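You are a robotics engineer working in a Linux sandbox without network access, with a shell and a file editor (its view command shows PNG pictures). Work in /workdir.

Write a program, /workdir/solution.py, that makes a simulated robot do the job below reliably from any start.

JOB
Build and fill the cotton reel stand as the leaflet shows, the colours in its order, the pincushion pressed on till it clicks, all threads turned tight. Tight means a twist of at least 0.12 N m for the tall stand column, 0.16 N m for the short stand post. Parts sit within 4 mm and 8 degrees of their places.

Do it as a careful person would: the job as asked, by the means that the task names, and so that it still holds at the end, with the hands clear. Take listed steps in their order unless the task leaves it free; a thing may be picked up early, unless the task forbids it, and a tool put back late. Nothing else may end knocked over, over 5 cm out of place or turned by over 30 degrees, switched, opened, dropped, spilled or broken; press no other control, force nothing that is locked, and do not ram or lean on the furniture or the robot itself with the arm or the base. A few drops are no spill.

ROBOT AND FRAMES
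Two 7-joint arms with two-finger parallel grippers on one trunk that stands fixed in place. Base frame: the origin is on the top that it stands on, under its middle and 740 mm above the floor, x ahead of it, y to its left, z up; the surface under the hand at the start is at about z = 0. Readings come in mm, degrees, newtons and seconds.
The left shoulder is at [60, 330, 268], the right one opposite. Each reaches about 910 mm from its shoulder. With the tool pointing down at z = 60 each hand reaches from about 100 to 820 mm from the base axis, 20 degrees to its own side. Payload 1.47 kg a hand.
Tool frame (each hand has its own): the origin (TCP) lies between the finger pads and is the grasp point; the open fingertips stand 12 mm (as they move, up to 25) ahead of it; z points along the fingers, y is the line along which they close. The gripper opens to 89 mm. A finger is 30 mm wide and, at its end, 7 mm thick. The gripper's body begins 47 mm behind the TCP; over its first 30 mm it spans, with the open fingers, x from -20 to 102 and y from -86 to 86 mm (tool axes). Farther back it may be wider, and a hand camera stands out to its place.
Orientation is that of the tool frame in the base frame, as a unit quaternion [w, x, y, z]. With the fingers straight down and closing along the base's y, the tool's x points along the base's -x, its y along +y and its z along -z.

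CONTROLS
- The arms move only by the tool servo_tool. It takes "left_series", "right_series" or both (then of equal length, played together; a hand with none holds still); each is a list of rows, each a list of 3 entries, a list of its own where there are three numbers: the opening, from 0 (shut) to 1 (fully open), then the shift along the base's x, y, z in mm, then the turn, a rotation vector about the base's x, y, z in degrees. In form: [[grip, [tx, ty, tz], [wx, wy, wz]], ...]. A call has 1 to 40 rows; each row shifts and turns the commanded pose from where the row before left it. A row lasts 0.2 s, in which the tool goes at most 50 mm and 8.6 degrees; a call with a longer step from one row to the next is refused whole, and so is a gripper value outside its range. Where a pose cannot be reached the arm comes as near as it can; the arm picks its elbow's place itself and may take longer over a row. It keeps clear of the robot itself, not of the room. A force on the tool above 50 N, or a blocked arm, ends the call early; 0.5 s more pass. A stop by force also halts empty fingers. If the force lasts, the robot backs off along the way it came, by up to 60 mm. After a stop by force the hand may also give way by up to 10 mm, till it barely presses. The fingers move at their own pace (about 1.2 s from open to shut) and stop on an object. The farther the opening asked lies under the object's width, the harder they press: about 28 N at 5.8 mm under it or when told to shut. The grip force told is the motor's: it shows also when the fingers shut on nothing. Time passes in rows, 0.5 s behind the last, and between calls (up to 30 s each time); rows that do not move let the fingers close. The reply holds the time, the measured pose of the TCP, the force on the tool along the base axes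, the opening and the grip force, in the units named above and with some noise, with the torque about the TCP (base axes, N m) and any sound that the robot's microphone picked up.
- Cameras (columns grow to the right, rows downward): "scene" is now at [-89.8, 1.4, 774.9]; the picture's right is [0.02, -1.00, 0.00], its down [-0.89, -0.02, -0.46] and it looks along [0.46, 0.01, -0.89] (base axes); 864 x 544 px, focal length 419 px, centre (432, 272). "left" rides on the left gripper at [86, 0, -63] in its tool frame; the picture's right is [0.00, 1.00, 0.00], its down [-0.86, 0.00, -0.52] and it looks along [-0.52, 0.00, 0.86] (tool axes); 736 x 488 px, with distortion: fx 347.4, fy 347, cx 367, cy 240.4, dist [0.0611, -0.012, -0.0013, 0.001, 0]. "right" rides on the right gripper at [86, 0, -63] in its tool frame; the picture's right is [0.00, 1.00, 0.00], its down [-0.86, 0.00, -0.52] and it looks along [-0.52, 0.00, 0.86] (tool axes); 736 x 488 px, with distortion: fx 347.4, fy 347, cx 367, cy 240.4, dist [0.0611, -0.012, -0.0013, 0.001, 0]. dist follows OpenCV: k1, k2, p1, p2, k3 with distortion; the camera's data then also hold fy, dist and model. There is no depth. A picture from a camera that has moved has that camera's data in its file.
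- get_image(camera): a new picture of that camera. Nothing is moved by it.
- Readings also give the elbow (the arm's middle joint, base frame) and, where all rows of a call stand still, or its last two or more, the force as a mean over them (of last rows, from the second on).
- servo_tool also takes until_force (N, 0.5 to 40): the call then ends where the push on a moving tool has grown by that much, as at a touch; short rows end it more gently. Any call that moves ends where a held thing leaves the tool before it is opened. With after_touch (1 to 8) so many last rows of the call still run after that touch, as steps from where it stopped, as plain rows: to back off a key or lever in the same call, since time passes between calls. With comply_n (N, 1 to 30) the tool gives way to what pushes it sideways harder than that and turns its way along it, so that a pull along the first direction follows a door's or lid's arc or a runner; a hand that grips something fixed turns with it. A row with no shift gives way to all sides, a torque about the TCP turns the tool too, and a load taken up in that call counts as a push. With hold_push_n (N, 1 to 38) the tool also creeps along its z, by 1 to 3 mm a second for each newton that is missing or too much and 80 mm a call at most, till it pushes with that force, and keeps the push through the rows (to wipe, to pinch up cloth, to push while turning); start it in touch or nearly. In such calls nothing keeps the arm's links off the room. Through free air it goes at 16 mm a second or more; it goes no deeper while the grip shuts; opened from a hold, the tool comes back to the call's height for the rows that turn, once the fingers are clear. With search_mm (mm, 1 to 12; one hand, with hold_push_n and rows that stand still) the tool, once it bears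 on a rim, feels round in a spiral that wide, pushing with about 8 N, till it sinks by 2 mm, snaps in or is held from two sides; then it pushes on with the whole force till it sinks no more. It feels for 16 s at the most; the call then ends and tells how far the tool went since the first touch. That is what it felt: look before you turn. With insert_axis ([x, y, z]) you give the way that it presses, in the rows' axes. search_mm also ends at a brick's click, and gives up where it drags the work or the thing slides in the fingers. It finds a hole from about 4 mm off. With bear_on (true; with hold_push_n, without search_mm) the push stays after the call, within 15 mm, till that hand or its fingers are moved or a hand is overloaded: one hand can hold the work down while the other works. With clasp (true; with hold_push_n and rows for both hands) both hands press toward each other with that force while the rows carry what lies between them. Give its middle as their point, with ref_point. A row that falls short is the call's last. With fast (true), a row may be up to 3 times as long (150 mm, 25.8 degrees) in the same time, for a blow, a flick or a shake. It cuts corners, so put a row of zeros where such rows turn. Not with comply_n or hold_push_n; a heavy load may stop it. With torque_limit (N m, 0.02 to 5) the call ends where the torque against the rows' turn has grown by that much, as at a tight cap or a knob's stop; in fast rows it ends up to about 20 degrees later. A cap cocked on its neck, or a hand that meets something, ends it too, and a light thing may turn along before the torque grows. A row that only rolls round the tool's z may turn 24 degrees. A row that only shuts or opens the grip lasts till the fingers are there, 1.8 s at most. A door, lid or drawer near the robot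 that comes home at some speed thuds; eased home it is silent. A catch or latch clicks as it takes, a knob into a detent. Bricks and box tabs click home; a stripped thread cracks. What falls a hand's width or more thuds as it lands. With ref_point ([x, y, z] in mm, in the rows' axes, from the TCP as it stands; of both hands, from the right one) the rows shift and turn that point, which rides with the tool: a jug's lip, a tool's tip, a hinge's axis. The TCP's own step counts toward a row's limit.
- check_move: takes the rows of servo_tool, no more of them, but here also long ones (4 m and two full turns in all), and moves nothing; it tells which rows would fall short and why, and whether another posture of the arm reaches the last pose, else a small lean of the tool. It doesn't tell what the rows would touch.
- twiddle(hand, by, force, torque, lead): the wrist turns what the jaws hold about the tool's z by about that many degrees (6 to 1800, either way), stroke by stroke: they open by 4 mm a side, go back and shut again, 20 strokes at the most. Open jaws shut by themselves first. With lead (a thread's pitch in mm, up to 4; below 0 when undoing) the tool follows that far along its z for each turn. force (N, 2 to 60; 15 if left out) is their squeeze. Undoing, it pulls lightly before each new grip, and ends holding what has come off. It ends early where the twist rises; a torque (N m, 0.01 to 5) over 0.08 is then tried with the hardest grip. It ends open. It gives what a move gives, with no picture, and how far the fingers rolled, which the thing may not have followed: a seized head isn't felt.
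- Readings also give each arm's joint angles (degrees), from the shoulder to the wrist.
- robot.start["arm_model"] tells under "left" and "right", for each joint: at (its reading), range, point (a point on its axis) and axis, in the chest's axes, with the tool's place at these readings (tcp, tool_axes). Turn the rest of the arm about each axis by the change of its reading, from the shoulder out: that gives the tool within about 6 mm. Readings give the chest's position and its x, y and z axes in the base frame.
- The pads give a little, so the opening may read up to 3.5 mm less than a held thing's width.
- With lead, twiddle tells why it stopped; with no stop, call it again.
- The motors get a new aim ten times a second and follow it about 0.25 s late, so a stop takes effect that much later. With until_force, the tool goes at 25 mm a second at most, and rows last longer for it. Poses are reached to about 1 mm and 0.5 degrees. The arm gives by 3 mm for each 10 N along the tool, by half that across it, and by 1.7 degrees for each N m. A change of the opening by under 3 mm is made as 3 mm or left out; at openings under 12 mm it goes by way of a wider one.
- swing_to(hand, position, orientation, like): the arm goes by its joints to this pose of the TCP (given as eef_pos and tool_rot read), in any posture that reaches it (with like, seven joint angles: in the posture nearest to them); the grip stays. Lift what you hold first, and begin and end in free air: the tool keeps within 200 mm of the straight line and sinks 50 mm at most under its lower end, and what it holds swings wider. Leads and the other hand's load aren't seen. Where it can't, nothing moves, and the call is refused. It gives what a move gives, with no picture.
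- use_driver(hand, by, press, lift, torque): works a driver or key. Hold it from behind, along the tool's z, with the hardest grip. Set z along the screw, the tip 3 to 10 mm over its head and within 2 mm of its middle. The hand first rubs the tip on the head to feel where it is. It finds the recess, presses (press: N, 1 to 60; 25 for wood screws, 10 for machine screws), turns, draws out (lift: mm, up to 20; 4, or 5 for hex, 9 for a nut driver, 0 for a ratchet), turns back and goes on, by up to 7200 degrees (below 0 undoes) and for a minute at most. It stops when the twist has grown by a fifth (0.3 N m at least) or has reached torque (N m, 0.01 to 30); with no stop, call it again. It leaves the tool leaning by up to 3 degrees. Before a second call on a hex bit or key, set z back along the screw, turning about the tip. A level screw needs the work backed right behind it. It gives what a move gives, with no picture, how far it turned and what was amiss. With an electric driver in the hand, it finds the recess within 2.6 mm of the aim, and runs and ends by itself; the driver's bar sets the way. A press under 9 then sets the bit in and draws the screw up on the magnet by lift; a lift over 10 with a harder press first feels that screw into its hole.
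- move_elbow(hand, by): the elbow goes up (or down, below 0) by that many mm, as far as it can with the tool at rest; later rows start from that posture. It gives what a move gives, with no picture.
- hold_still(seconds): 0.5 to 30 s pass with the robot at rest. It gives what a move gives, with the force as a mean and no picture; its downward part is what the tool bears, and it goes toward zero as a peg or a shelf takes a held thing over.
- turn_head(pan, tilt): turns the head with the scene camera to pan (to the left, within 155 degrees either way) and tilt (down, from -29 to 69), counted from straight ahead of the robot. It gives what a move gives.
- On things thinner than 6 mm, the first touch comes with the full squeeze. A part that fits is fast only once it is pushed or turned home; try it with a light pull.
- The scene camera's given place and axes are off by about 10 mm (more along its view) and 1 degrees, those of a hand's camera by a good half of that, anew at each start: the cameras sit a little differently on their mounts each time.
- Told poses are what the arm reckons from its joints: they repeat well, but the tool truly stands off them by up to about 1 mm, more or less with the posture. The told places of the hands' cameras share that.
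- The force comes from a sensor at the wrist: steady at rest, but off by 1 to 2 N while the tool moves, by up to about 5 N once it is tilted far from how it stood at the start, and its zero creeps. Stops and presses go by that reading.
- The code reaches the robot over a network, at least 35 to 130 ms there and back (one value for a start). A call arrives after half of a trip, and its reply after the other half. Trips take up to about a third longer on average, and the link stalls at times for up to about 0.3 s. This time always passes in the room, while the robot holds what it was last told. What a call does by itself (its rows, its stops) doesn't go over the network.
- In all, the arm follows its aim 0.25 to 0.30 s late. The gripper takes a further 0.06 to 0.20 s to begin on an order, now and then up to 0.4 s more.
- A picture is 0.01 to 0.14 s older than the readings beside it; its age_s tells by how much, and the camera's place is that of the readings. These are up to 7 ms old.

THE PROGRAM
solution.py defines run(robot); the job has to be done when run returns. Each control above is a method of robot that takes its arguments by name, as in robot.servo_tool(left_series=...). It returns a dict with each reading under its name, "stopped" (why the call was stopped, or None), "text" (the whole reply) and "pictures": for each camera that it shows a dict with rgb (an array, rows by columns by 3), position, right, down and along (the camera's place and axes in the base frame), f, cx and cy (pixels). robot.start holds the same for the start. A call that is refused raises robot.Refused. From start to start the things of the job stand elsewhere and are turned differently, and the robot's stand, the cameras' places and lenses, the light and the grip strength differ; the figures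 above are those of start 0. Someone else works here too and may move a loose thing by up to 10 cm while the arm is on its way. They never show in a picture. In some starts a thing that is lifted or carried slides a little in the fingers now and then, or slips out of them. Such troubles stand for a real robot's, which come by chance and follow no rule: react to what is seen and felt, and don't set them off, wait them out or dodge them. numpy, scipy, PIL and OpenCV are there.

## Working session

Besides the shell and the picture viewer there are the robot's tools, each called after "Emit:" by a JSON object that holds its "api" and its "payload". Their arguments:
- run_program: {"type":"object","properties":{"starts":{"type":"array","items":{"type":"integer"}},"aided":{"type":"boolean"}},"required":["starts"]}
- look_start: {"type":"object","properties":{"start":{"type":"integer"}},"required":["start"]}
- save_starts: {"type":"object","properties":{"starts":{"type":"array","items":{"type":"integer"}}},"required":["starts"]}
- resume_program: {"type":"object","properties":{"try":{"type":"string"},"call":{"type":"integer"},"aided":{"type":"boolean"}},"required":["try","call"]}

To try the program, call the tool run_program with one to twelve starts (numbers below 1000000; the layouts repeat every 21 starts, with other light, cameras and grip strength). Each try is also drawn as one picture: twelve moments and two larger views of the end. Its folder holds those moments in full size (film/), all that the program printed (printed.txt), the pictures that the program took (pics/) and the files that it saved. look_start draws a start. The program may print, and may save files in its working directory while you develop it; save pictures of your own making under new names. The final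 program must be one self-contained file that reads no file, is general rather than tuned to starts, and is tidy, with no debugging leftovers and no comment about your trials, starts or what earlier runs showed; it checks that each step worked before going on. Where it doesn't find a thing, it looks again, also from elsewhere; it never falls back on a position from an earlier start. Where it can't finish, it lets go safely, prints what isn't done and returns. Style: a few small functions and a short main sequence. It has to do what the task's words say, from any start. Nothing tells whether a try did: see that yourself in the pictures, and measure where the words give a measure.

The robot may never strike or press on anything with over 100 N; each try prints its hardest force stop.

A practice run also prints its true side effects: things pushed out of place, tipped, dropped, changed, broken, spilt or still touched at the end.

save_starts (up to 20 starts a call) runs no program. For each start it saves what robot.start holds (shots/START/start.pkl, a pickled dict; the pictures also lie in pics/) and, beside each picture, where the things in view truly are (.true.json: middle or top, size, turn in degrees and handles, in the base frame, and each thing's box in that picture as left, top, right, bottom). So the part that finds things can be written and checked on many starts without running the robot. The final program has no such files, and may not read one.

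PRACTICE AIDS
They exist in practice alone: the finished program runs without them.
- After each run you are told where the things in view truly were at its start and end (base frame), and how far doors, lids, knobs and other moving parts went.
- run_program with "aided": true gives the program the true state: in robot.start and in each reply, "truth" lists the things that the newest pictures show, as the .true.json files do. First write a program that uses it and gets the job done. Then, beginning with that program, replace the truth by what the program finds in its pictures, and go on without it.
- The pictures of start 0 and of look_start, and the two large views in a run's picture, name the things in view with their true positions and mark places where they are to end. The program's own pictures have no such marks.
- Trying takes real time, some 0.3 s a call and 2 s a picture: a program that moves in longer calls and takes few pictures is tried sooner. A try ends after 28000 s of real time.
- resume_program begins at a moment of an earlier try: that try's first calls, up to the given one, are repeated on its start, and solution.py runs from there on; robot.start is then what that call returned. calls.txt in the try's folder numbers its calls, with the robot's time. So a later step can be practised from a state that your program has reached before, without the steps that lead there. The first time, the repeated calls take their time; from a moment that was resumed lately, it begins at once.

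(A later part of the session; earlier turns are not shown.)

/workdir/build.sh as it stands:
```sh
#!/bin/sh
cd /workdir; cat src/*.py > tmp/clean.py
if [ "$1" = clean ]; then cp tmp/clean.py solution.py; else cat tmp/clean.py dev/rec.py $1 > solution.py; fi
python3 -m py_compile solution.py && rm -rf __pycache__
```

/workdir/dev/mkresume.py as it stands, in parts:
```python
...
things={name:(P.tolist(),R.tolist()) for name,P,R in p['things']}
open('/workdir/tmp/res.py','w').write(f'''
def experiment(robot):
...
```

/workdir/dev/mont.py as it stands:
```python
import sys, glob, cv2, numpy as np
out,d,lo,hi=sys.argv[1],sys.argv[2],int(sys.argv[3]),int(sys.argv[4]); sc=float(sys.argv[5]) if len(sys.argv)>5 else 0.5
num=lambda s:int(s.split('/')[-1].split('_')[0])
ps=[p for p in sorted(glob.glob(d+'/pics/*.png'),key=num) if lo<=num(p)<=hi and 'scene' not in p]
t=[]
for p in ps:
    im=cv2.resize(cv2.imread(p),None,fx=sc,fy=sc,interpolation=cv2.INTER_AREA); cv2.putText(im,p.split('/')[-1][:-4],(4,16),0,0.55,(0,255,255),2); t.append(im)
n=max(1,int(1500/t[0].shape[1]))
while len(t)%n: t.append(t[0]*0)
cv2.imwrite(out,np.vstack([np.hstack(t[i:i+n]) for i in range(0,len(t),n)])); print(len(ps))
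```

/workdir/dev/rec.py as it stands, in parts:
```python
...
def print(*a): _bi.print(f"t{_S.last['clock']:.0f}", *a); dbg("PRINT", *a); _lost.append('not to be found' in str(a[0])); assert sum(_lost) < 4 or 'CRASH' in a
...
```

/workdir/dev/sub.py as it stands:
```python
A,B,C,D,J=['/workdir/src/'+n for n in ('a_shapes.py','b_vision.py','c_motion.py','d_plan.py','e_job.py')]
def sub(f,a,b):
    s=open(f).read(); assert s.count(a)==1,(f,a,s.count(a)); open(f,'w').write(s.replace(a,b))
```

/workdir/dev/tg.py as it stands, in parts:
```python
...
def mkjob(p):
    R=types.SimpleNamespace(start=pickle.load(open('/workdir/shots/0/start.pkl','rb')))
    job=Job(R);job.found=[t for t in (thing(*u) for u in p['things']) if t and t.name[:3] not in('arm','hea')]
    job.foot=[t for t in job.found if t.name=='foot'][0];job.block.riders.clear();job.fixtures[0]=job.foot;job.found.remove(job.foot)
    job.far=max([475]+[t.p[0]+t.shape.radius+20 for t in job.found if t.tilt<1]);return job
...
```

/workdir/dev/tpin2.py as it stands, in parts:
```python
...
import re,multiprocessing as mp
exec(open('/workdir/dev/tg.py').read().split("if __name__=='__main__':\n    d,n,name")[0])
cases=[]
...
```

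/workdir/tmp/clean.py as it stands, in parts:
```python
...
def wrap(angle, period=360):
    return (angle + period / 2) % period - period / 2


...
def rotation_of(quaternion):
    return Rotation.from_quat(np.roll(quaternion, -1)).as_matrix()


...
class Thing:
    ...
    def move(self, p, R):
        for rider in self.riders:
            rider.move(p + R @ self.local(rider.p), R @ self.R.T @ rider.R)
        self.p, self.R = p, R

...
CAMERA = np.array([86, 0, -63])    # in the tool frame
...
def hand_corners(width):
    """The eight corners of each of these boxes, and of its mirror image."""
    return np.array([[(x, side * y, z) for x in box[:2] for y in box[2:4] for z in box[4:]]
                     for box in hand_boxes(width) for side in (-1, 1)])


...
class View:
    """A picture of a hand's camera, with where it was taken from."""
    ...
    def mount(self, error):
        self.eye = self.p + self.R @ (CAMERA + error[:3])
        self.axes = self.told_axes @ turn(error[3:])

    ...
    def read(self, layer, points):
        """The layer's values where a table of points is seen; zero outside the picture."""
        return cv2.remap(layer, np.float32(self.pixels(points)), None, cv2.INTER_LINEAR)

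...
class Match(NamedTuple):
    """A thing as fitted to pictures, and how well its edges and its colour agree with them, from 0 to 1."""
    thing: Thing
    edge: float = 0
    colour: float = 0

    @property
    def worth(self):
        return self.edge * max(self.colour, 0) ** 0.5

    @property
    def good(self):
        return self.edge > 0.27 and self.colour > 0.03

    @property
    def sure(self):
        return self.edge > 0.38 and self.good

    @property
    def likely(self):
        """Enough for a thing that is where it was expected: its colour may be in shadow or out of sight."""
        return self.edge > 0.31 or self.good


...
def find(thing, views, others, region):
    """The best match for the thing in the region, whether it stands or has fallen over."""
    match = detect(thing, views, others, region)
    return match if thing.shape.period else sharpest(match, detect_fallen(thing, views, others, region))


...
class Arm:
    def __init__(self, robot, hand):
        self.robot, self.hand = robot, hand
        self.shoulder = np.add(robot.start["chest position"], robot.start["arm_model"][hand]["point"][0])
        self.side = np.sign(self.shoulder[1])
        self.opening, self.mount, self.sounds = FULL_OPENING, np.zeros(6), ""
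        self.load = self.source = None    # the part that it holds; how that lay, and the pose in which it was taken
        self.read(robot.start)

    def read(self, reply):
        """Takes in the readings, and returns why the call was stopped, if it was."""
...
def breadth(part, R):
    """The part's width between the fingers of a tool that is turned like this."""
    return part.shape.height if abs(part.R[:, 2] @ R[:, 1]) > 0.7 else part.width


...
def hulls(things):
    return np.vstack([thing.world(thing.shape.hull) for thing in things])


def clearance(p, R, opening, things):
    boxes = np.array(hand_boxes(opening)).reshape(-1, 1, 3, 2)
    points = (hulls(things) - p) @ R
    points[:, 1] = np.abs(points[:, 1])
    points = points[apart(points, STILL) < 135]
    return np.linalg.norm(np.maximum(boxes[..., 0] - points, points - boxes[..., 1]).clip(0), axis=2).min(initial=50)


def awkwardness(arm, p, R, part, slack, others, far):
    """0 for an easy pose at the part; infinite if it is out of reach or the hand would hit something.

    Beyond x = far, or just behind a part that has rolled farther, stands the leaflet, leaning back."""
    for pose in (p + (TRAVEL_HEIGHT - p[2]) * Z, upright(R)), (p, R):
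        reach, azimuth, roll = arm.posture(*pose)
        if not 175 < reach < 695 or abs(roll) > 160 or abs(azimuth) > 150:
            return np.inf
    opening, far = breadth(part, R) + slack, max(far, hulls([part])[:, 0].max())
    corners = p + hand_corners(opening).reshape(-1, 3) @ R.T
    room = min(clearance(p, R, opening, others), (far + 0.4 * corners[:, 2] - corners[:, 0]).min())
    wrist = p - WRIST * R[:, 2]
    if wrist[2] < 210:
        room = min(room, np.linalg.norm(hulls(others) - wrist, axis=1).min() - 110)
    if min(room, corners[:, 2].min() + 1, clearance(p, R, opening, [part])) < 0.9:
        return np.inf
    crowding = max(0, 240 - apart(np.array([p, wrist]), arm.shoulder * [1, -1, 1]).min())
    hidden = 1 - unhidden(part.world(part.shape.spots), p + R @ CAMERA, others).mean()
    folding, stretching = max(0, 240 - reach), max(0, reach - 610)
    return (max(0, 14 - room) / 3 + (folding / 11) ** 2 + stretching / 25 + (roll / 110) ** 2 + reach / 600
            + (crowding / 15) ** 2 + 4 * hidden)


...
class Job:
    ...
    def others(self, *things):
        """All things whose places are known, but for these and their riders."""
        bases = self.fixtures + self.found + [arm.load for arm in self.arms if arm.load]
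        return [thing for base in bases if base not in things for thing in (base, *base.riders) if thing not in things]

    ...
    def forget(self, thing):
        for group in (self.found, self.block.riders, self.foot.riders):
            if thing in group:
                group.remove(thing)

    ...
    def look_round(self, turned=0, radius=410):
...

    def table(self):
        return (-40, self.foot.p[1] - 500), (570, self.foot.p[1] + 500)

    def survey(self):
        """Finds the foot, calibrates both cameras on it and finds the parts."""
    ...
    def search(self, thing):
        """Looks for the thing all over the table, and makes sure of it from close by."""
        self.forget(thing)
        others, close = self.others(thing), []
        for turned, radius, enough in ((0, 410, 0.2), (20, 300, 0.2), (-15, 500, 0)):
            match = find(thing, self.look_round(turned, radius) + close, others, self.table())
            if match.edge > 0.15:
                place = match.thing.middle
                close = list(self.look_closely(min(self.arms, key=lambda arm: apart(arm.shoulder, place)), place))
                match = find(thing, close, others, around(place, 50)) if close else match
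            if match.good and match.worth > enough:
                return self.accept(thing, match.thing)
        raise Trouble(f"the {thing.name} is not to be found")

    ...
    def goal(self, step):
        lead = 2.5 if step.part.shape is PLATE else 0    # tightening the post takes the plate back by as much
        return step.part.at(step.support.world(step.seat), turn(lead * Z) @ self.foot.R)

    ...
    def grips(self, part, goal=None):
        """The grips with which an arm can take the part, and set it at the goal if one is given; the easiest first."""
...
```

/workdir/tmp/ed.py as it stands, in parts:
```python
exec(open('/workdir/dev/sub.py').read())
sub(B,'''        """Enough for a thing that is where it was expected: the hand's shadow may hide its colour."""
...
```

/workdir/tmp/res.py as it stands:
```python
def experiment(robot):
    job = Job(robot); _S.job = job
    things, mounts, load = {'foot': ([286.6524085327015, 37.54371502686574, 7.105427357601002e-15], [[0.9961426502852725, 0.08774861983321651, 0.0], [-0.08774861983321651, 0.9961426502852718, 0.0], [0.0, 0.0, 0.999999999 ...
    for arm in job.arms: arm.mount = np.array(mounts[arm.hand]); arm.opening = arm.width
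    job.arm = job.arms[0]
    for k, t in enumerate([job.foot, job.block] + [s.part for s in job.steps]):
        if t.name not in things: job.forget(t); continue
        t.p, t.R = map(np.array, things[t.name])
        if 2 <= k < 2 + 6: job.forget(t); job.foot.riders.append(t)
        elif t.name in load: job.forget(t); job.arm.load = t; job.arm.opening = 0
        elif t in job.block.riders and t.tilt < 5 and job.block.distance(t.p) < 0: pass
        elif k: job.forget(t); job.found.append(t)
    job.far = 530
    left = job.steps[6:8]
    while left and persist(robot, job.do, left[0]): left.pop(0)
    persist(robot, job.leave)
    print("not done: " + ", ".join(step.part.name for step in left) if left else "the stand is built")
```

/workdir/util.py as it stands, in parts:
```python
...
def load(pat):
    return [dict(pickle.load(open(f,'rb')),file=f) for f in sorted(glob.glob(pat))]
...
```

```bash
cd /workdir && cat > dev/mkresume2.py <<'E'
"""mkresume2.py RUNDIR NSTEPS_DONE HAND -> tmp/res.py, for a run without recorder: redoes its survey from the pictures"""
import sys,glob,json,pickle,types
for f in sorted(glob.glob('/workdir/src/*.py')): exec(open(f).read())
def load_view(job,f):
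    j=json.load(open(f[:-4]+'.json')); arm=job.arms['right' in f.split('/')[-1]]
    A=np.array([j[k] for k in('right','down','along')]).T
    c,s=np.cos(np.radians(31.3)),np.sin(np.radians(31.3))
    S=job.arms[0].robot.start; pic=S['pictures']['left']; B=rotation_of(S['left_tool_rot']).T@np.array([pic[k] for k in('right','down','along')]).T
    arm.R=Rotation.from_matrix(A@B.T).as_matrix(); arm.p=np.array(j['position'])-arm.R@CAMERA
    return View(arm,dict(j,rgb=cv2.imread(f)[...,::-1]))
def surveyed(d):
    job=Job(types.SimpleNamespace(start=pickle.load(open('/workdir/shots/0/start.pkl','rb'))))
    ps=[p for p in sorted(glob.glob(f'/workdir/runs/{d}/pics/*.png'),key=lambda s:int(s.split('/')[-1].split('_')[0])) if 'scene' not in p and '/000_' not in p]
    it=iter(ps)
    job.look_round=lambda *a:[load_view(job,next(it)) for _ in range(6)]
    job.look_closely=lambda *a:[load_view(job,next(it)) for _ in range(7)]
    job.survey(); return job,ps
if __name__=='__main__':
    d,done,hand=sys.argv[1],int(sys.argv[2]),sys.argv[3]
    job,_=surveyed(d)
    for s in job.steps[:done]:
        g=job.goal(s); job.forget(s.part); s.part.move(g.p,g.R); job.foot.riders.append(s.part)
    things={t.name:(t.p.tolist(),t.R.tolist()) for t in job.others()}; mounts={a.hand:a.mount.tolist() for a in job.arms}
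    print({k:np.round(v[0]).tolist() for k,v in things.items()},job.far,mounts)
    src=open('/workdir/dev/mkresume.py').read()
    p={'load':[],'hand':hand}
    exec(src[src.index("open('/workdir/tmp/res.py'"):].replace('job.far = 530',f'job.far = {job.far}'))
E
python3 dev/mkresume2.py 065_start116 5 left
python3 - <<'E'
exec(open('/workdir/dev/sub.py').read())
sub(J,'''    def table(self):
        return (-40, self.foot.p[1] - 500), (570, self.foot.p[1] + 500)
''','''    def table(self, margin=0):
        return (-40, self.foot.p[1] - 500 - margin), (570 + margin, self.foot.p[1] + 500 + margin)
''')
sub(J,'''        """Looks for the thing all over the table, and makes sure of it from close by."""''','''        """Looks for the thing all over the table, and makes sure of it from close by. Each round reaches farther."""''')
sub(J,'''        for turned, radius, enough in ((0, 410, 0.2), (20, 300, 0.2), (-15, 500, 0)):
            match = find(thing, self.look_round(turned, radius) + close, others, self.table())
''','''        for turned, radius, margin, enough in ((0, 410, 0, 0.2), (20, 300, 50, 0.2), (-15, 500, 100, 0)):
            match = find(thing, self.look_round(turned, radius) + close, others, self.table(margin))
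''')
sub(D,'''    opening, far = breadth(part, R) + slack, max(far, hulls([part])[:, 0].max())
    corners = p + hand_corners(opening).reshape(-1, 3) @ R.T
    room = min(clearance(p, R, opening, others), (far + 0.4 * corners[:, 2] - corners[:, 0]).min())
''','''    opening, strayed = breadth(part, R) + slack, max(0, hulls([part])[:, 0].max() - far)
    corners = p + hand_corners(opening).reshape(-1, 3) @ R.T
    beyond = corners[:, 0] - far - 0.4 * corners[:, 2]
    room = min(clearance(p, R, opening, others), strayed - beyond.max())
''')
sub(D,'''            + (crowding / 15) ** 2 + 4 * hidden)''','''            + (crowding / 15) ** 2 + 4 * hidden + beyond[corners[:, 2] > 60].max(initial=0) / 2)''')
sub(D,'''    Beyond x = far, or just behind a part that has rolled farther, stands the leaflet, leaning back."""''','''    Beyond x = far stands the leaflet, leaning back. Only for a part that has strayed there does the hand follow."""''')
E
cat > dev/tfar.py <<'E'
exec(open('/workdir/dev/mkresume2.py').read().split("if __name__")[0])
job,ps=surveyed('065_start116')
for s in job.steps[:5]:
    g=job.goal(s); job.forget(s.part); s.part.move(g.p,g.R); job.foot.riders.append(s.part)
step=job.steps[5]; t=step.part
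for xy in (606,234),(580,240),(560,250),(545,250),(640,260),(606,-270):
    t.move(np.r_[xy,0.],np.eye(3))
    print(xy,[(g.arm.hand[0],g.pitch,int(wrap(g.facing)),round(g.cost)) for g in job.grips(t,job.goal(step))][:8])
    print('   any',[(g.arm.hand[0],g.pitch,int(wrap(g.facing)),round(g.cost)) for g in job.grips(t)][:8])
E
python3 dev/tfar.py
```

```text
{'foot': [293.0, -7.0, 0.0], 'tall stand column': [293.0, -7.0, 20.0], 'brass pin 1': [338.0, 38.0, 6.0], 'brass pin 2': [248.0, 38.0, 6.0], 'brass pin 3': [248.0, -53.0, 6.0], 'brass pin 4': [339.0, -52.0, 6.0], 'head pole': [0.0, 0.0, 0.0], 'arm base left': [60.0, 330.0, 0.0], 'arm base right': [60.0, -330.0, 0.0], 'upper tier plate': [458.0, -34.0, 0.0], 'pin block': [361.0, 167.0, -0.0], 'pincushion': [374.0, -242.0, 0.0], 'short stand post': [355.0, -164.0, 0.0], 'large yellow reel': [510.0, 251.0, 0.0], 'large red reel': [51.0, 103.0, 0.0], 'large green reel': [203.0, 268.0, 0.0], 'large blue reel': [483.0, 115.0, 0.0], 'small white reel 1': [162.0, -83.0, 0.0], 'small white reel 2': [415.0, -171.0, 0.0], 'small pink reel 1': [70.0, -83.0, 0.0], 'small pink reel 2': [188.0, -245.0, 0.0]} 546.2772543991207 {'left': [-2.269691365641445, 0.9848142498626384, 10.001391074631325, -0.2283354114316268, -0.11331633821592987, 0.44991612793181507], 'right': [-3.782408463128357, -4.508864779940237, 5.129213096105488, 0.26020081526073197, 0.42333061176798215, -0.019204004715677844]}
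(606, 234) [('l', 30, -165, 32), ('l', 15, -165, 35), ('l', 0, -165, 45)]
   any [('l', 30, -165, 31), ('l', 15, -165, 34), ('l', 0, -165, 43)]
(580, 240) [('l', 30, -165, 19), ('l', 15, -165, 22), ('l', 0, -165, 32)]
   any [('l', 30, -165, 18), ('l', 15, -165, 21), ('l', 0, -165, 30)]
(560, 250) [('l', 15, -165, 12), ('l', 30, -165, 13), ('l', 0, -165, 22)]
   any [('l', 15, -165, 11), ('l', 30, -165, 12), ('l', 0, -165, 20)]
(545, 250) [('l', 15, -165, 11), ('l', 30, -165, 13), ('l', 0, -165, 14)]
   any [('l', 15, -165, 10), ('l', 30, -165, 12), ('l', 0, -165, 12)]
(640, 260) [('l', 30, -165, 50), ('l', 15, -165, 52), ('l', 0, -165, 62)]
   any [('l', 30, -165, 48), ('l', 15, -165, 51), ('l', 0, -165, 60)]
(606, -270) [('r', 30, 165, 33), ('r', 15, 165, 36), ('r', 0, 165, 44)]
   any [('r', 30, 165, 31), ('r', 15, 165, 34), ('r', 0, 165, 43)]
```

```bash
cd /workdir && sed -i 's/left = job.steps\[5:\]/left = job.steps[5:6]/' tmp/res.py && ./build.sh tmp/res.py
```

```text
(no output)
```

Emit:
{"api": "resume_program", "payload": {"try": "runs/065_start116", "call": 253, "aided": true}}

```text
start 116: the program ran to its end; ended at 782 s after 169 calls; force stops 0; side effects: none; picture: runs/066_start116/film.png
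truly, at the start (base frame, mm): iron stand foot middle [292.0, -7.0, 16.0], turned -90.0 degrees; brass reel pin middle [385.0, 212.0, 37.0], turned 61.0 degrees; brass reel pin middle [368.0, 182.0, 37.0], turned 61.0 degrees; brass reel pin middle [352.0, 152.0, 37.0], turned 61.0 degrees; brass reel pin middle [335.0, 123.0, 37.0], turned 61.0 degrees; large cotton reel middle [482.0, 116.0, 21.0], turned -157.0 degrees; large cotton reel middle [202.0, 268.0, 21.0], turned 92.0 degrees; large cotton reel middle [51.0, 103.0, 21.0], turned 145.0 degrees; large cotton reel middle [510.0, 252.0, 21.0], turned 25.0 degrees; upper tier plate middle [457.0, -33.0, 21.0], turned -79.0 degrees; small cotton reel middle [70.0, -83.0, 14.0], turned 82.0 degrees; small cotton reel middle [414.0, -171.0, 14.0], turned -85.0 degrees; short stand post middle [355.0, -163.0, 31.0], turned 139.0 degrees; pincushion middle [375.0, -243.0, 18.0], turned -99.0 degrees; pin block middle [360.0, 167.0, 11.0], turned -119.0 degrees; reel stand leaflet middle [640.0, -31.0, 133.0], turned -89.0 degrees
truly, at the end (base frame, mm): iron stand foot middle [292.0, -7.0, 16.0], turned -90.0 degrees; brass reel pin middle [338.0, -52.0, 38.0], turned 60.0 degrees; brass reel pin middle [246.0, -52.0, 38.0], turned 75.0 degrees; brass reel pin middle [247.0, 38.0, 38.0], turned 92.0 degrees; brass reel pin middle [337.0, 38.0, 38.0], turned 75.0 degrees; large cotton reel middle [482.0, 116.0, 21.0], turned -157.0 degrees; large cotton reel middle [202.0, 268.0, 21.0], turned 92.0 degrees; large cotton reel middle [51.0, 103.0, 21.0], turned 145.0 degrees; large cotton reel middle [246.0, -52.0, 41.0], turned 117.0 degrees; upper tier plate middle [457.0, -33.0, 21.0], turned -79.0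 degrees; small cotton reel middle [70.0, -83.0, 14.0], turned 82.0 degrees; small cotton reel middle [161.0, -83.0, 14.0], turned 73.0 degrees; tall stand column middle [292.0, -7.0, 81.0], turned 68.0 degrees; pincushion middle [375.0, -243.0, 18.0], turned -99.0 degrees
t670 the large yellow reel was not where it had been
t701 the fingers met something beside the large yellow reel
t713 the fingers met something beside the large yellow reel
t724 the fingers met something beside the large yellow reel
t735 the fingers met something beside the large yellow reel
t782 the stand is built
```

```bash
cd /workdir && grep -v " swing \| image " runs/066_start116/log.txt | grep -v "servo . \[.* \(1[89][0-9]\|2[0-9][0-9]\|3[0-9][0-9]\)\.[0-9 ]\] f" | cut -c1-170 | head -90
```

```text
wall start 00:20:44
FETCH t486 large yellow reel large yellow reel
HOVER t490 large yellow reel large yellow reel
   grip left cost 4.3 210 0 tilt 0 dir 0 [510.5 251.3  21. ]
   #4 t491 servo l [511.4 251.8 139.9] f [0.4 0.1 0.5] tz 0.00 w 45.9    
   fit large yellow reel 2+0 d [-0.1  0.4  0. ] [0. 0. 0.] e0.01 c0.00 true-est [ 95.7 -17.7   0. ] tilt 0
   detect large yellow reel [607.2 234.2   0. ] e0.00 c0.00 true-est [-1.2 -0.2  0. ] tilt 0
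SEARCH t492 large yellow reel
   detect large yellow reel [ 570. -113.    0.] e0.16 c0.15 true-est [-88. 229.   0.] tilt 0
   fallen large yellow reel [ 576.6 -124.1   15.8] tilt 90 dir -66 e0.12 c0.19 true-est [-94.6 240.1   5.2] tilt 0 ddir -1
   detect large yellow reel [ 570.9 -111.2    0. ] e0.10 c0.18 true-est [-88.9 227.2   0. ] tilt 0
   fallen large yellow reel [ 575.6 -123.6   15.8] tilt 90 dir 175 e0.11 c0.22 true-est [-93.6 239.6   5.2] tilt 0 ddir 28
   detect large yellow reel [ 565.8 -110.     0. ] e0.11 c0.18 true-est [-83.8 226.    0. ] tilt 0
   fallen large yellow reel [604.5 222.5  15.8] tilt 90 dir -52 e0.19 c0.00 true-est [ 1.5 11.5  5.2] tilt 0 ddir -26
   detect large yellow reel [606.7 234.8   0. ] e0.61 c0.82 true-est [-0.7 -0.8  0. ] tilt 0
   fallen large yellow reel [614.5 236.7  15.8] tilt 90 dir 59 e0.18 c0.47 true-est [-8.5 -2.7  5.2] tilt 0 ddir 43
PRINT the large yellow reel was not where it had been
FETCH t670 large yellow reel large yellow reel
HOVER t695 large yellow reel large yellow reel
   grip left cost 32.7 195 30 tilt 0 dir 0 [606.7 234.8  21. ]
   #99 t696 servo l [601.5 233.6 144.1] f [ 0.4 -0.2  0.4] tz 0.04 w 45.9    
   fit large yellow reel 2+0 d [0.5 0.5 0. ] [0. 0. 0.] e0.60 c0.73 true-est [-1.2 -1.3  0. ] tilt 0
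   #102 t699 servo l [602.  234.   84.8] f [ 0.6 -0.1 -0.1] tz 0.03 w 45.9    
   fit large yellow reel 2+0 d [ 0.2 -0.2  0. ] [0. 0. 0.] e0.57 c0.48 true-est [-1.4 -1.1  0. ] tilt 0
   #105 t701 servo l [601.3 234.2  83.7] f [0.4 0.1 0.1] tz 0.01 w 45.9 5 stopped in row 2 (left hand): touch   
PRINT the fingers met something beside the large yellow reel
FETCH t701 large yellow reel large yellow reel
HOVER t704 large yellow reel large yellow reel
   grip left cost 34.1 195 30 tilt 0 dir 0 [607.4 235.1  21. ]
   #109 t706 servo l [601.4 234.  143.7] f [0.2 0.  0.3] tz 0.01 w 45.9    
   fit large yellow reel 2+0 d [-0.3 -0.   0. ] [0. 0. 0.] e0.60 c0.73 true-est [-1.1 -1.1  0. ] tilt 0
   #112 t708 servo l [601.  233.4  83.4] f [ 0.4 -0.1  0.1] tz 0.01 w 45.9    
   fit large yellow reel 2+0 d [-0.2 -0.1  0. ] [0. 0. 0.] e0.57 c0.53 true-est [-0.9 -0.9  0. ] tilt 0
   #115 t712 servo l [601.6 233.4  56.6] f [0.3 0.1 0.6] tz 0.00 w 45.9 5    
   #116 t713 servo l [599.8 232.9  48.6] f [ 0.1  0.  -0.1] tz 0.01 w 45.9 5 stopped in row 2 (left hand): touch   
PRINT the fingers met something beside the large yellow reel
FETCH t713 large yellow reel large yellow reel
HOVER t717 large yellow reel large yellow reel
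   grip left cost 35.4 195 15 tilt 0 dir 0 [606.9 234.9  21. ]
   #120 t719 servo l [604.2 234.8 142.9] f [0.7 0.3 0.6] tz 0.01 w 45.9    
   fit large yellow reel 2+0 d [-0.1  0.5  0. ] [0. 0. 0.] e0.59 c0.73 true-est [-0.8 -1.4  0. ] tilt 0
   #123 t721 servo l [604.3 234.   81.8] f [ 0.5 -0.4  0.2] tz 0.04 w 45.9    
   fit large yellow reel 2+0 d [ 0.3 -0.4  0. ] [0. 0. 0.] e0.61 c0.16 true-est [-1.1 -1.   0. ] tilt 0
   #126 t724 servo l [603.8 233.9  67.2] f [ 0.6  0.  -0.1] tz 0.01 w 45.9 5 stopped in row 5 (left hand): touch   
PRINT the fingers met something beside the large yellow reel
FETCH t724 large yellow reel large yellow reel
HOVER t728 large yellow reel large yellow reel
   grip left cost 36.5 195 15 tilt 0 dir 0 [607.1 235.   21. ]
   #130 t730 servo l [605.2 234.3 143.8] f [0.3 0.1 0.1] tz 0.01 w 45.9    
   fit large yellow reel 2+0 d [0.  0.2 0. ] [0. 0. 0.] e0.59 c0.73 true-est [-1.1 -1.1  0. ] tilt 0
   #133 t732 servo l [604.4 234.7  82.3] f [0.4 0.2 0. ] tz 0.01 w 45.9    
   fit large yellow reel 2+0 d [-0.4 -0.1  0. ] [0. 0. 0.] e0.62 c0.16 true-est [-0.7 -1.   0. ] tilt 0
   #136 t735 servo l [603.9 234.8  66. ] f [0.5 0.5 0. ] tz 0.01 w 45.9 5 stopped in row 5 (left hand): touch   
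PRINT the fingers met something beside the large yellow reel
FETCH t735 large yellow reel large yellow reel
HOVER t739 large yellow reel large yellow reel
   grip left cost 36.7 195 30 tilt 0 dir 0 [606.7 235.   21. ]
   #140 t740 servo l [600.9 233.1 144.5] f [ 0.4 -0.1  0.3] tz 0.02 w 45.9    
   fit large yellow reel 2+0 d [ 0.3 -0.1  0. ] [0. 0. 0.] e0.60 c0.74 true-est [-1.  -0.9  0. ] tilt 0
   #143 t743 servo l [601.1 233.5  83.7] f [0.3 0.1 0.1] tz 0.01 w 45.9    
   fit large yellow reel 2+0 d [0.3 0.  0. ] [0. 0. 0.] e0.58 c0.56 true-est [-1.2 -1.   0. ] tilt 0
   #146 t746 servo l [602.4 233.4  56.7] f [ 0.5  0.  -0.4] tz 0.02 w 45.9 5    
   #147 t747 servo l [600.9 233.5  48.8] f [0.  0.  0.9] tz 0.00 w 45.9 5    
   #148 t748 servo l [600.8 233.5  48.7] f [0.6 0.  0.3] tz 0.01 w 32.1    
   #149 t750 servo l [600.9 233.8  78.7] f [ 0.6  0.1 -0.3] tz 0.01 w 32.1    
AIM t750 left large yellow reel
   #153 t757 servo l [252.1 -59.7 163.6] f [0.6 0.2 0.4] tz 0.05 w 32.1    
   held large yellow reel [ 0.6 -0.6 -0.3] [0. 0. 0.] e0.51 true-est [-1.1  0.2 -0.3] tilt 0 SLID
   fit foot 2+1 d [-0.9  0.5  0. ] [ 0.   0.  -0.3] e0.62 c0.30 true-est [-0.4 -0.3  6. ] tilt 0 dyaw -0.2
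   fit brass pin 3 0+1 d [0. 0. 0.] [-0.  0.  0.] e0.74 c0.61 true-est [-0.3 -0.9  0. ] tilt 0
INSERT t758 left large yellow reel
   #156 t760 servo l [250.2 -57.2 133.2] f [0.3 0.2 0.3] tz 0.03 w 32.1    
   #157 t761 servo l [249.7 -57.2 122.9] f [ 0.8  0.2 -0.2] tz 0.07 w 32.1 7    
   #158 t767 servo l [249.6 -57.1  69. ] f [0.5 0.4 0.7] tz 0.04 w 32.1 7 stopped in row 30 (left hand): touch   
   held large yellow reel [-0.4  0.1 -0. ] [0. 0. 0.] e0.48 true-est [-0.6 -0.2 -0. ] tilt 0 
   fit foot 2+1 d [0.  0.5 0. ] [ 0.   0.  -0.3] e0.51 c0.07 true-est [-0.4 -0.8  6. ] tilt 0 dyaw 0.1
   #161 t770 servo l [249.6 -57.1  68.9] f [0.4 0.2 0.1] tz 0.04 w 40.8    
SEEN_IN_PLACE t770 left large yellow reel
   #162 t771 servo l [249.5 -57.3  99.1] f [0.6 0.4 0. ] tz 0.06 w 40.8    
   #163 t773 servo l [249.5 -56.8 153.7] f [ 0.5  0.2 -0.2] tz 0.05 w 40.8    
   fit foot 2+1 d [-0.1 -0.4  0. ] [0. 0. 0.] e0.50 c0.23 true-est [-0.3 -0.4  6. ] tilt 0 dyaw 0.1
   fit large yellow reel 2+0 d [-0.7  0.6  0. ] [0. 0. 0.] e0.60 c0.76 true-est [-0.3 -0.8  0. ] tilt 0
PRINT the stand is built
wall 342.17609453201294 cpu 161.168645489
```

```bash
cd /workdir && grep " swing " runs/066_start116/log.txt | tail -9 | cut -c1-170; python3 - <<'E'
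import pickle
f=open('/workdir/runs/066_start116/truths.pkl','rb');last=None
while True:
    try: n,name,t,T=pickle.load(f)
    except EOFError: break
    for u in T:
        if 'leaflet' in u['name'] and (u['centre'],u['yaw'])!=last: print(n,name,u); last=(u['centre'],u['yaw'])
E
ls runs/066_start116/pics/*.png | sed 's/.*\///' | sort -n | tail -14 | tr '\n' ' '; python3 dev/mont.py tmp/m.png runs/066_start116 95 150 0.5
```

```text
   #97 t695 swing l [601.  233.2 299.4] f [0.4 0.2 0.2] tz 0.00 w 45.9    [  47   -5  -32  119  -26   41 -134]
   #107 t704 swing l [601.9 233.5 300.3] f [0.3 0.  0. ] tz 0.01 w 45.9    [  46   -5  -31  119  -26   41 -135]
   #118 t717 swing l [603.9 233.9 299.8] f [0.4 0.3 0.1] tz 0.00 w 45.9    [  20    4   -8  104   -8   59 -149]
   #128 t728 swing l [603.5 233.8 299.6] f [ 0.7  0.  -0.1] tz 0.01 w 45.9    [  17    4   -4  105   -8   58 -149]
   #138 t739 swing l [601.4 233.5 300. ] f [0.4 0.  0.2] tz 0.02 w 45.9    [  51   -5  -36  119  -27   41 -134]
   #151 t755 swing l [251.9 -58.2 299.5] f [0.7 0.1 0. ] tz 0.06 w 32.1    [ 60  18   4  82   0 111   4]
   #167 t777 swing l [458.7 304.  300.5] f [0.5 0.5 0.1] tz 0.01 w 40.8    [ 24 -16 -18 121  -5  75   4]
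   #168 t779 swing l [285.5 660.1 300.1] f [0.4 0.3 0. ] tz 0.01 w 40.8    [-38 -16 -15 121  -4  75   4]
   #169 t782 swing l [-128.8  738.3  329.7] f [0.4 0.1 0. ] tz 0.01 w 40.8    [-91  -6 -23 106  -2  79   2]
1 servo_tool {'name': 'reel stand leaflet', 'centre': [640.0, -31.0, 133.0], 'size': [420.0, 193.0, 265.0], 'yaw': -89.0, 'tilt': 0, 'foot_top_z': [0.0, 265.0]}
385_left.png 391_left.png 394_left.png 401_left.png 404_left.png 412_left.png 415_left.png 422_left.png 426_left.png 433_left.png 436_left.png 446_left.png 451_left.png 457_left.png Traceback (most recent call last):
  File "/workdir/dev/mont.py", line 8, in <module>
    n=max(1,int(1500/t[0].shape[1]))
                     ~^^^
IndexError: list index out of range
```

View /workdir/tmp/m.png

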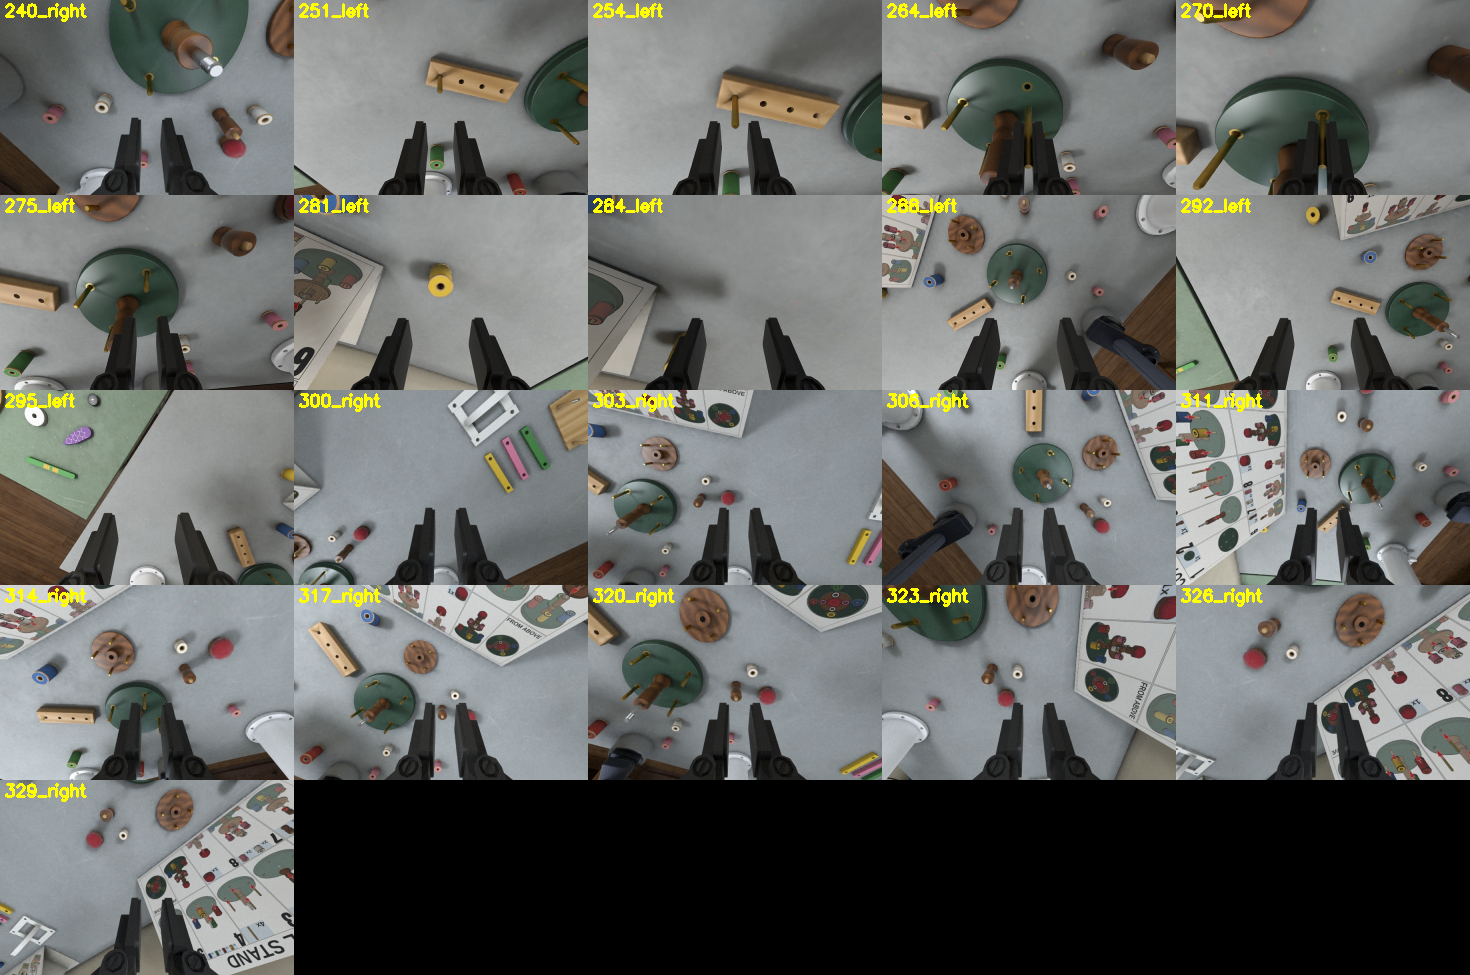

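```bash
cd /workdir && python3 dev/mont.py tmp/m2.png runs/066_start116 385 440 0.5; grep -h "met something" runs/*/printed.txt | wc -l; grep -h -B1 "PRINT the fingers met" runs/0[3-6]*/log.txt | grep servo | cut -c1-120 | tail -20
```

```text
11
8
   #105 t701 servo l [601.3 234.2  83.7] f [0.4 0.1 0.1] tz 0.01 w 45.9 5 stopped in row 2 (left hand): touch   
   #116 t713 servo l [599.8 232.9  48.6] f [ 0.1  0.  -0.1] tz 0.01 w 45.9 5 stopped in row 2 (left hand): touch   
   #126 t724 servo l [603.8 233.9  67.2] f [ 0.6  0.  -0.1] tz 0.01 w 45.9 5 stopped in row 5 (left hand): touch   
   #136 t735 servo l [603.9 234.8  66. ] f [0.5 0.5 0. ] tz 0.01 w 45.9 5 stopped in row 5 (left hand): touch   
```

View /workdir/tmp/m2.png

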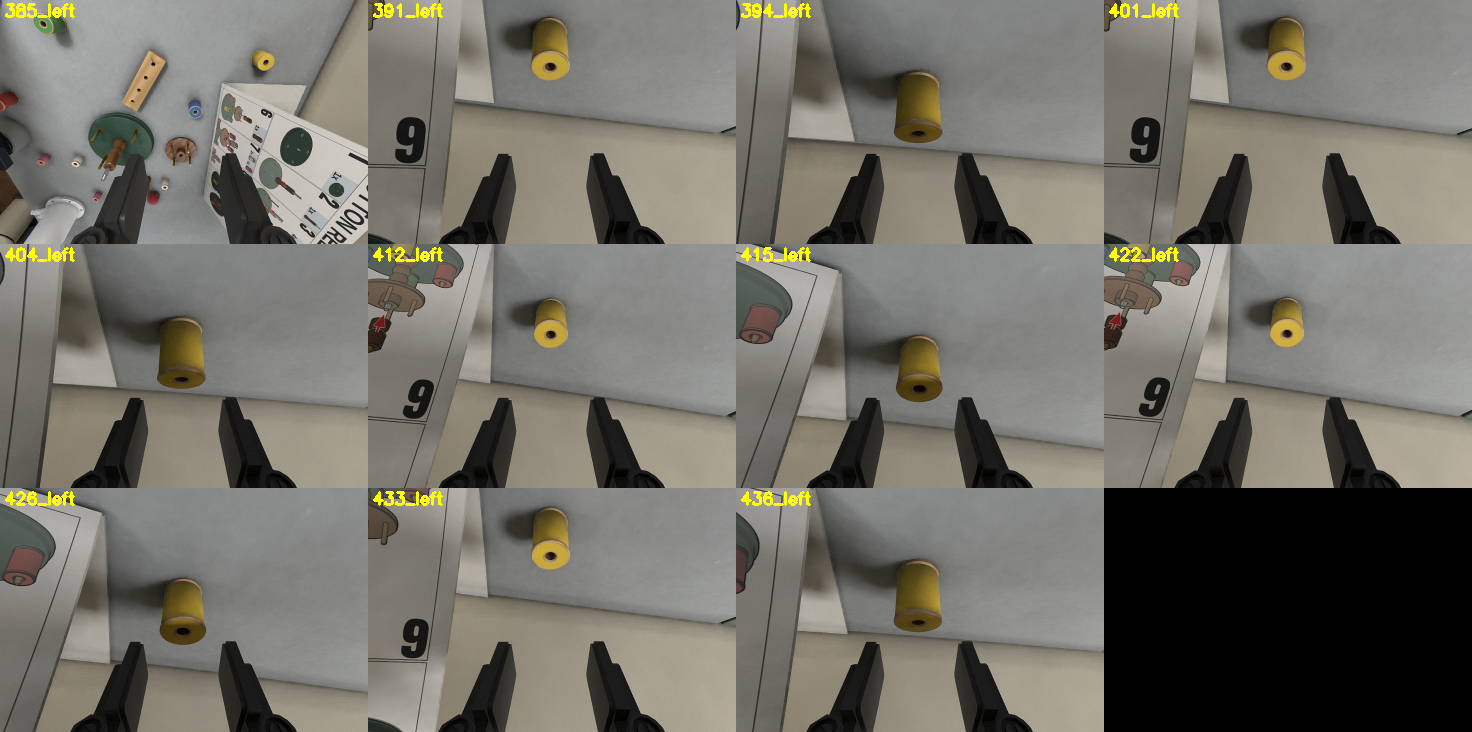

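```bash
cd /workdir && cp -r src tmp/src_066 && ./build.sh clean && cp solution.py tmp/final_candidate_3.py && awk 'length>120' solution.py
```

```text
(no output)
```

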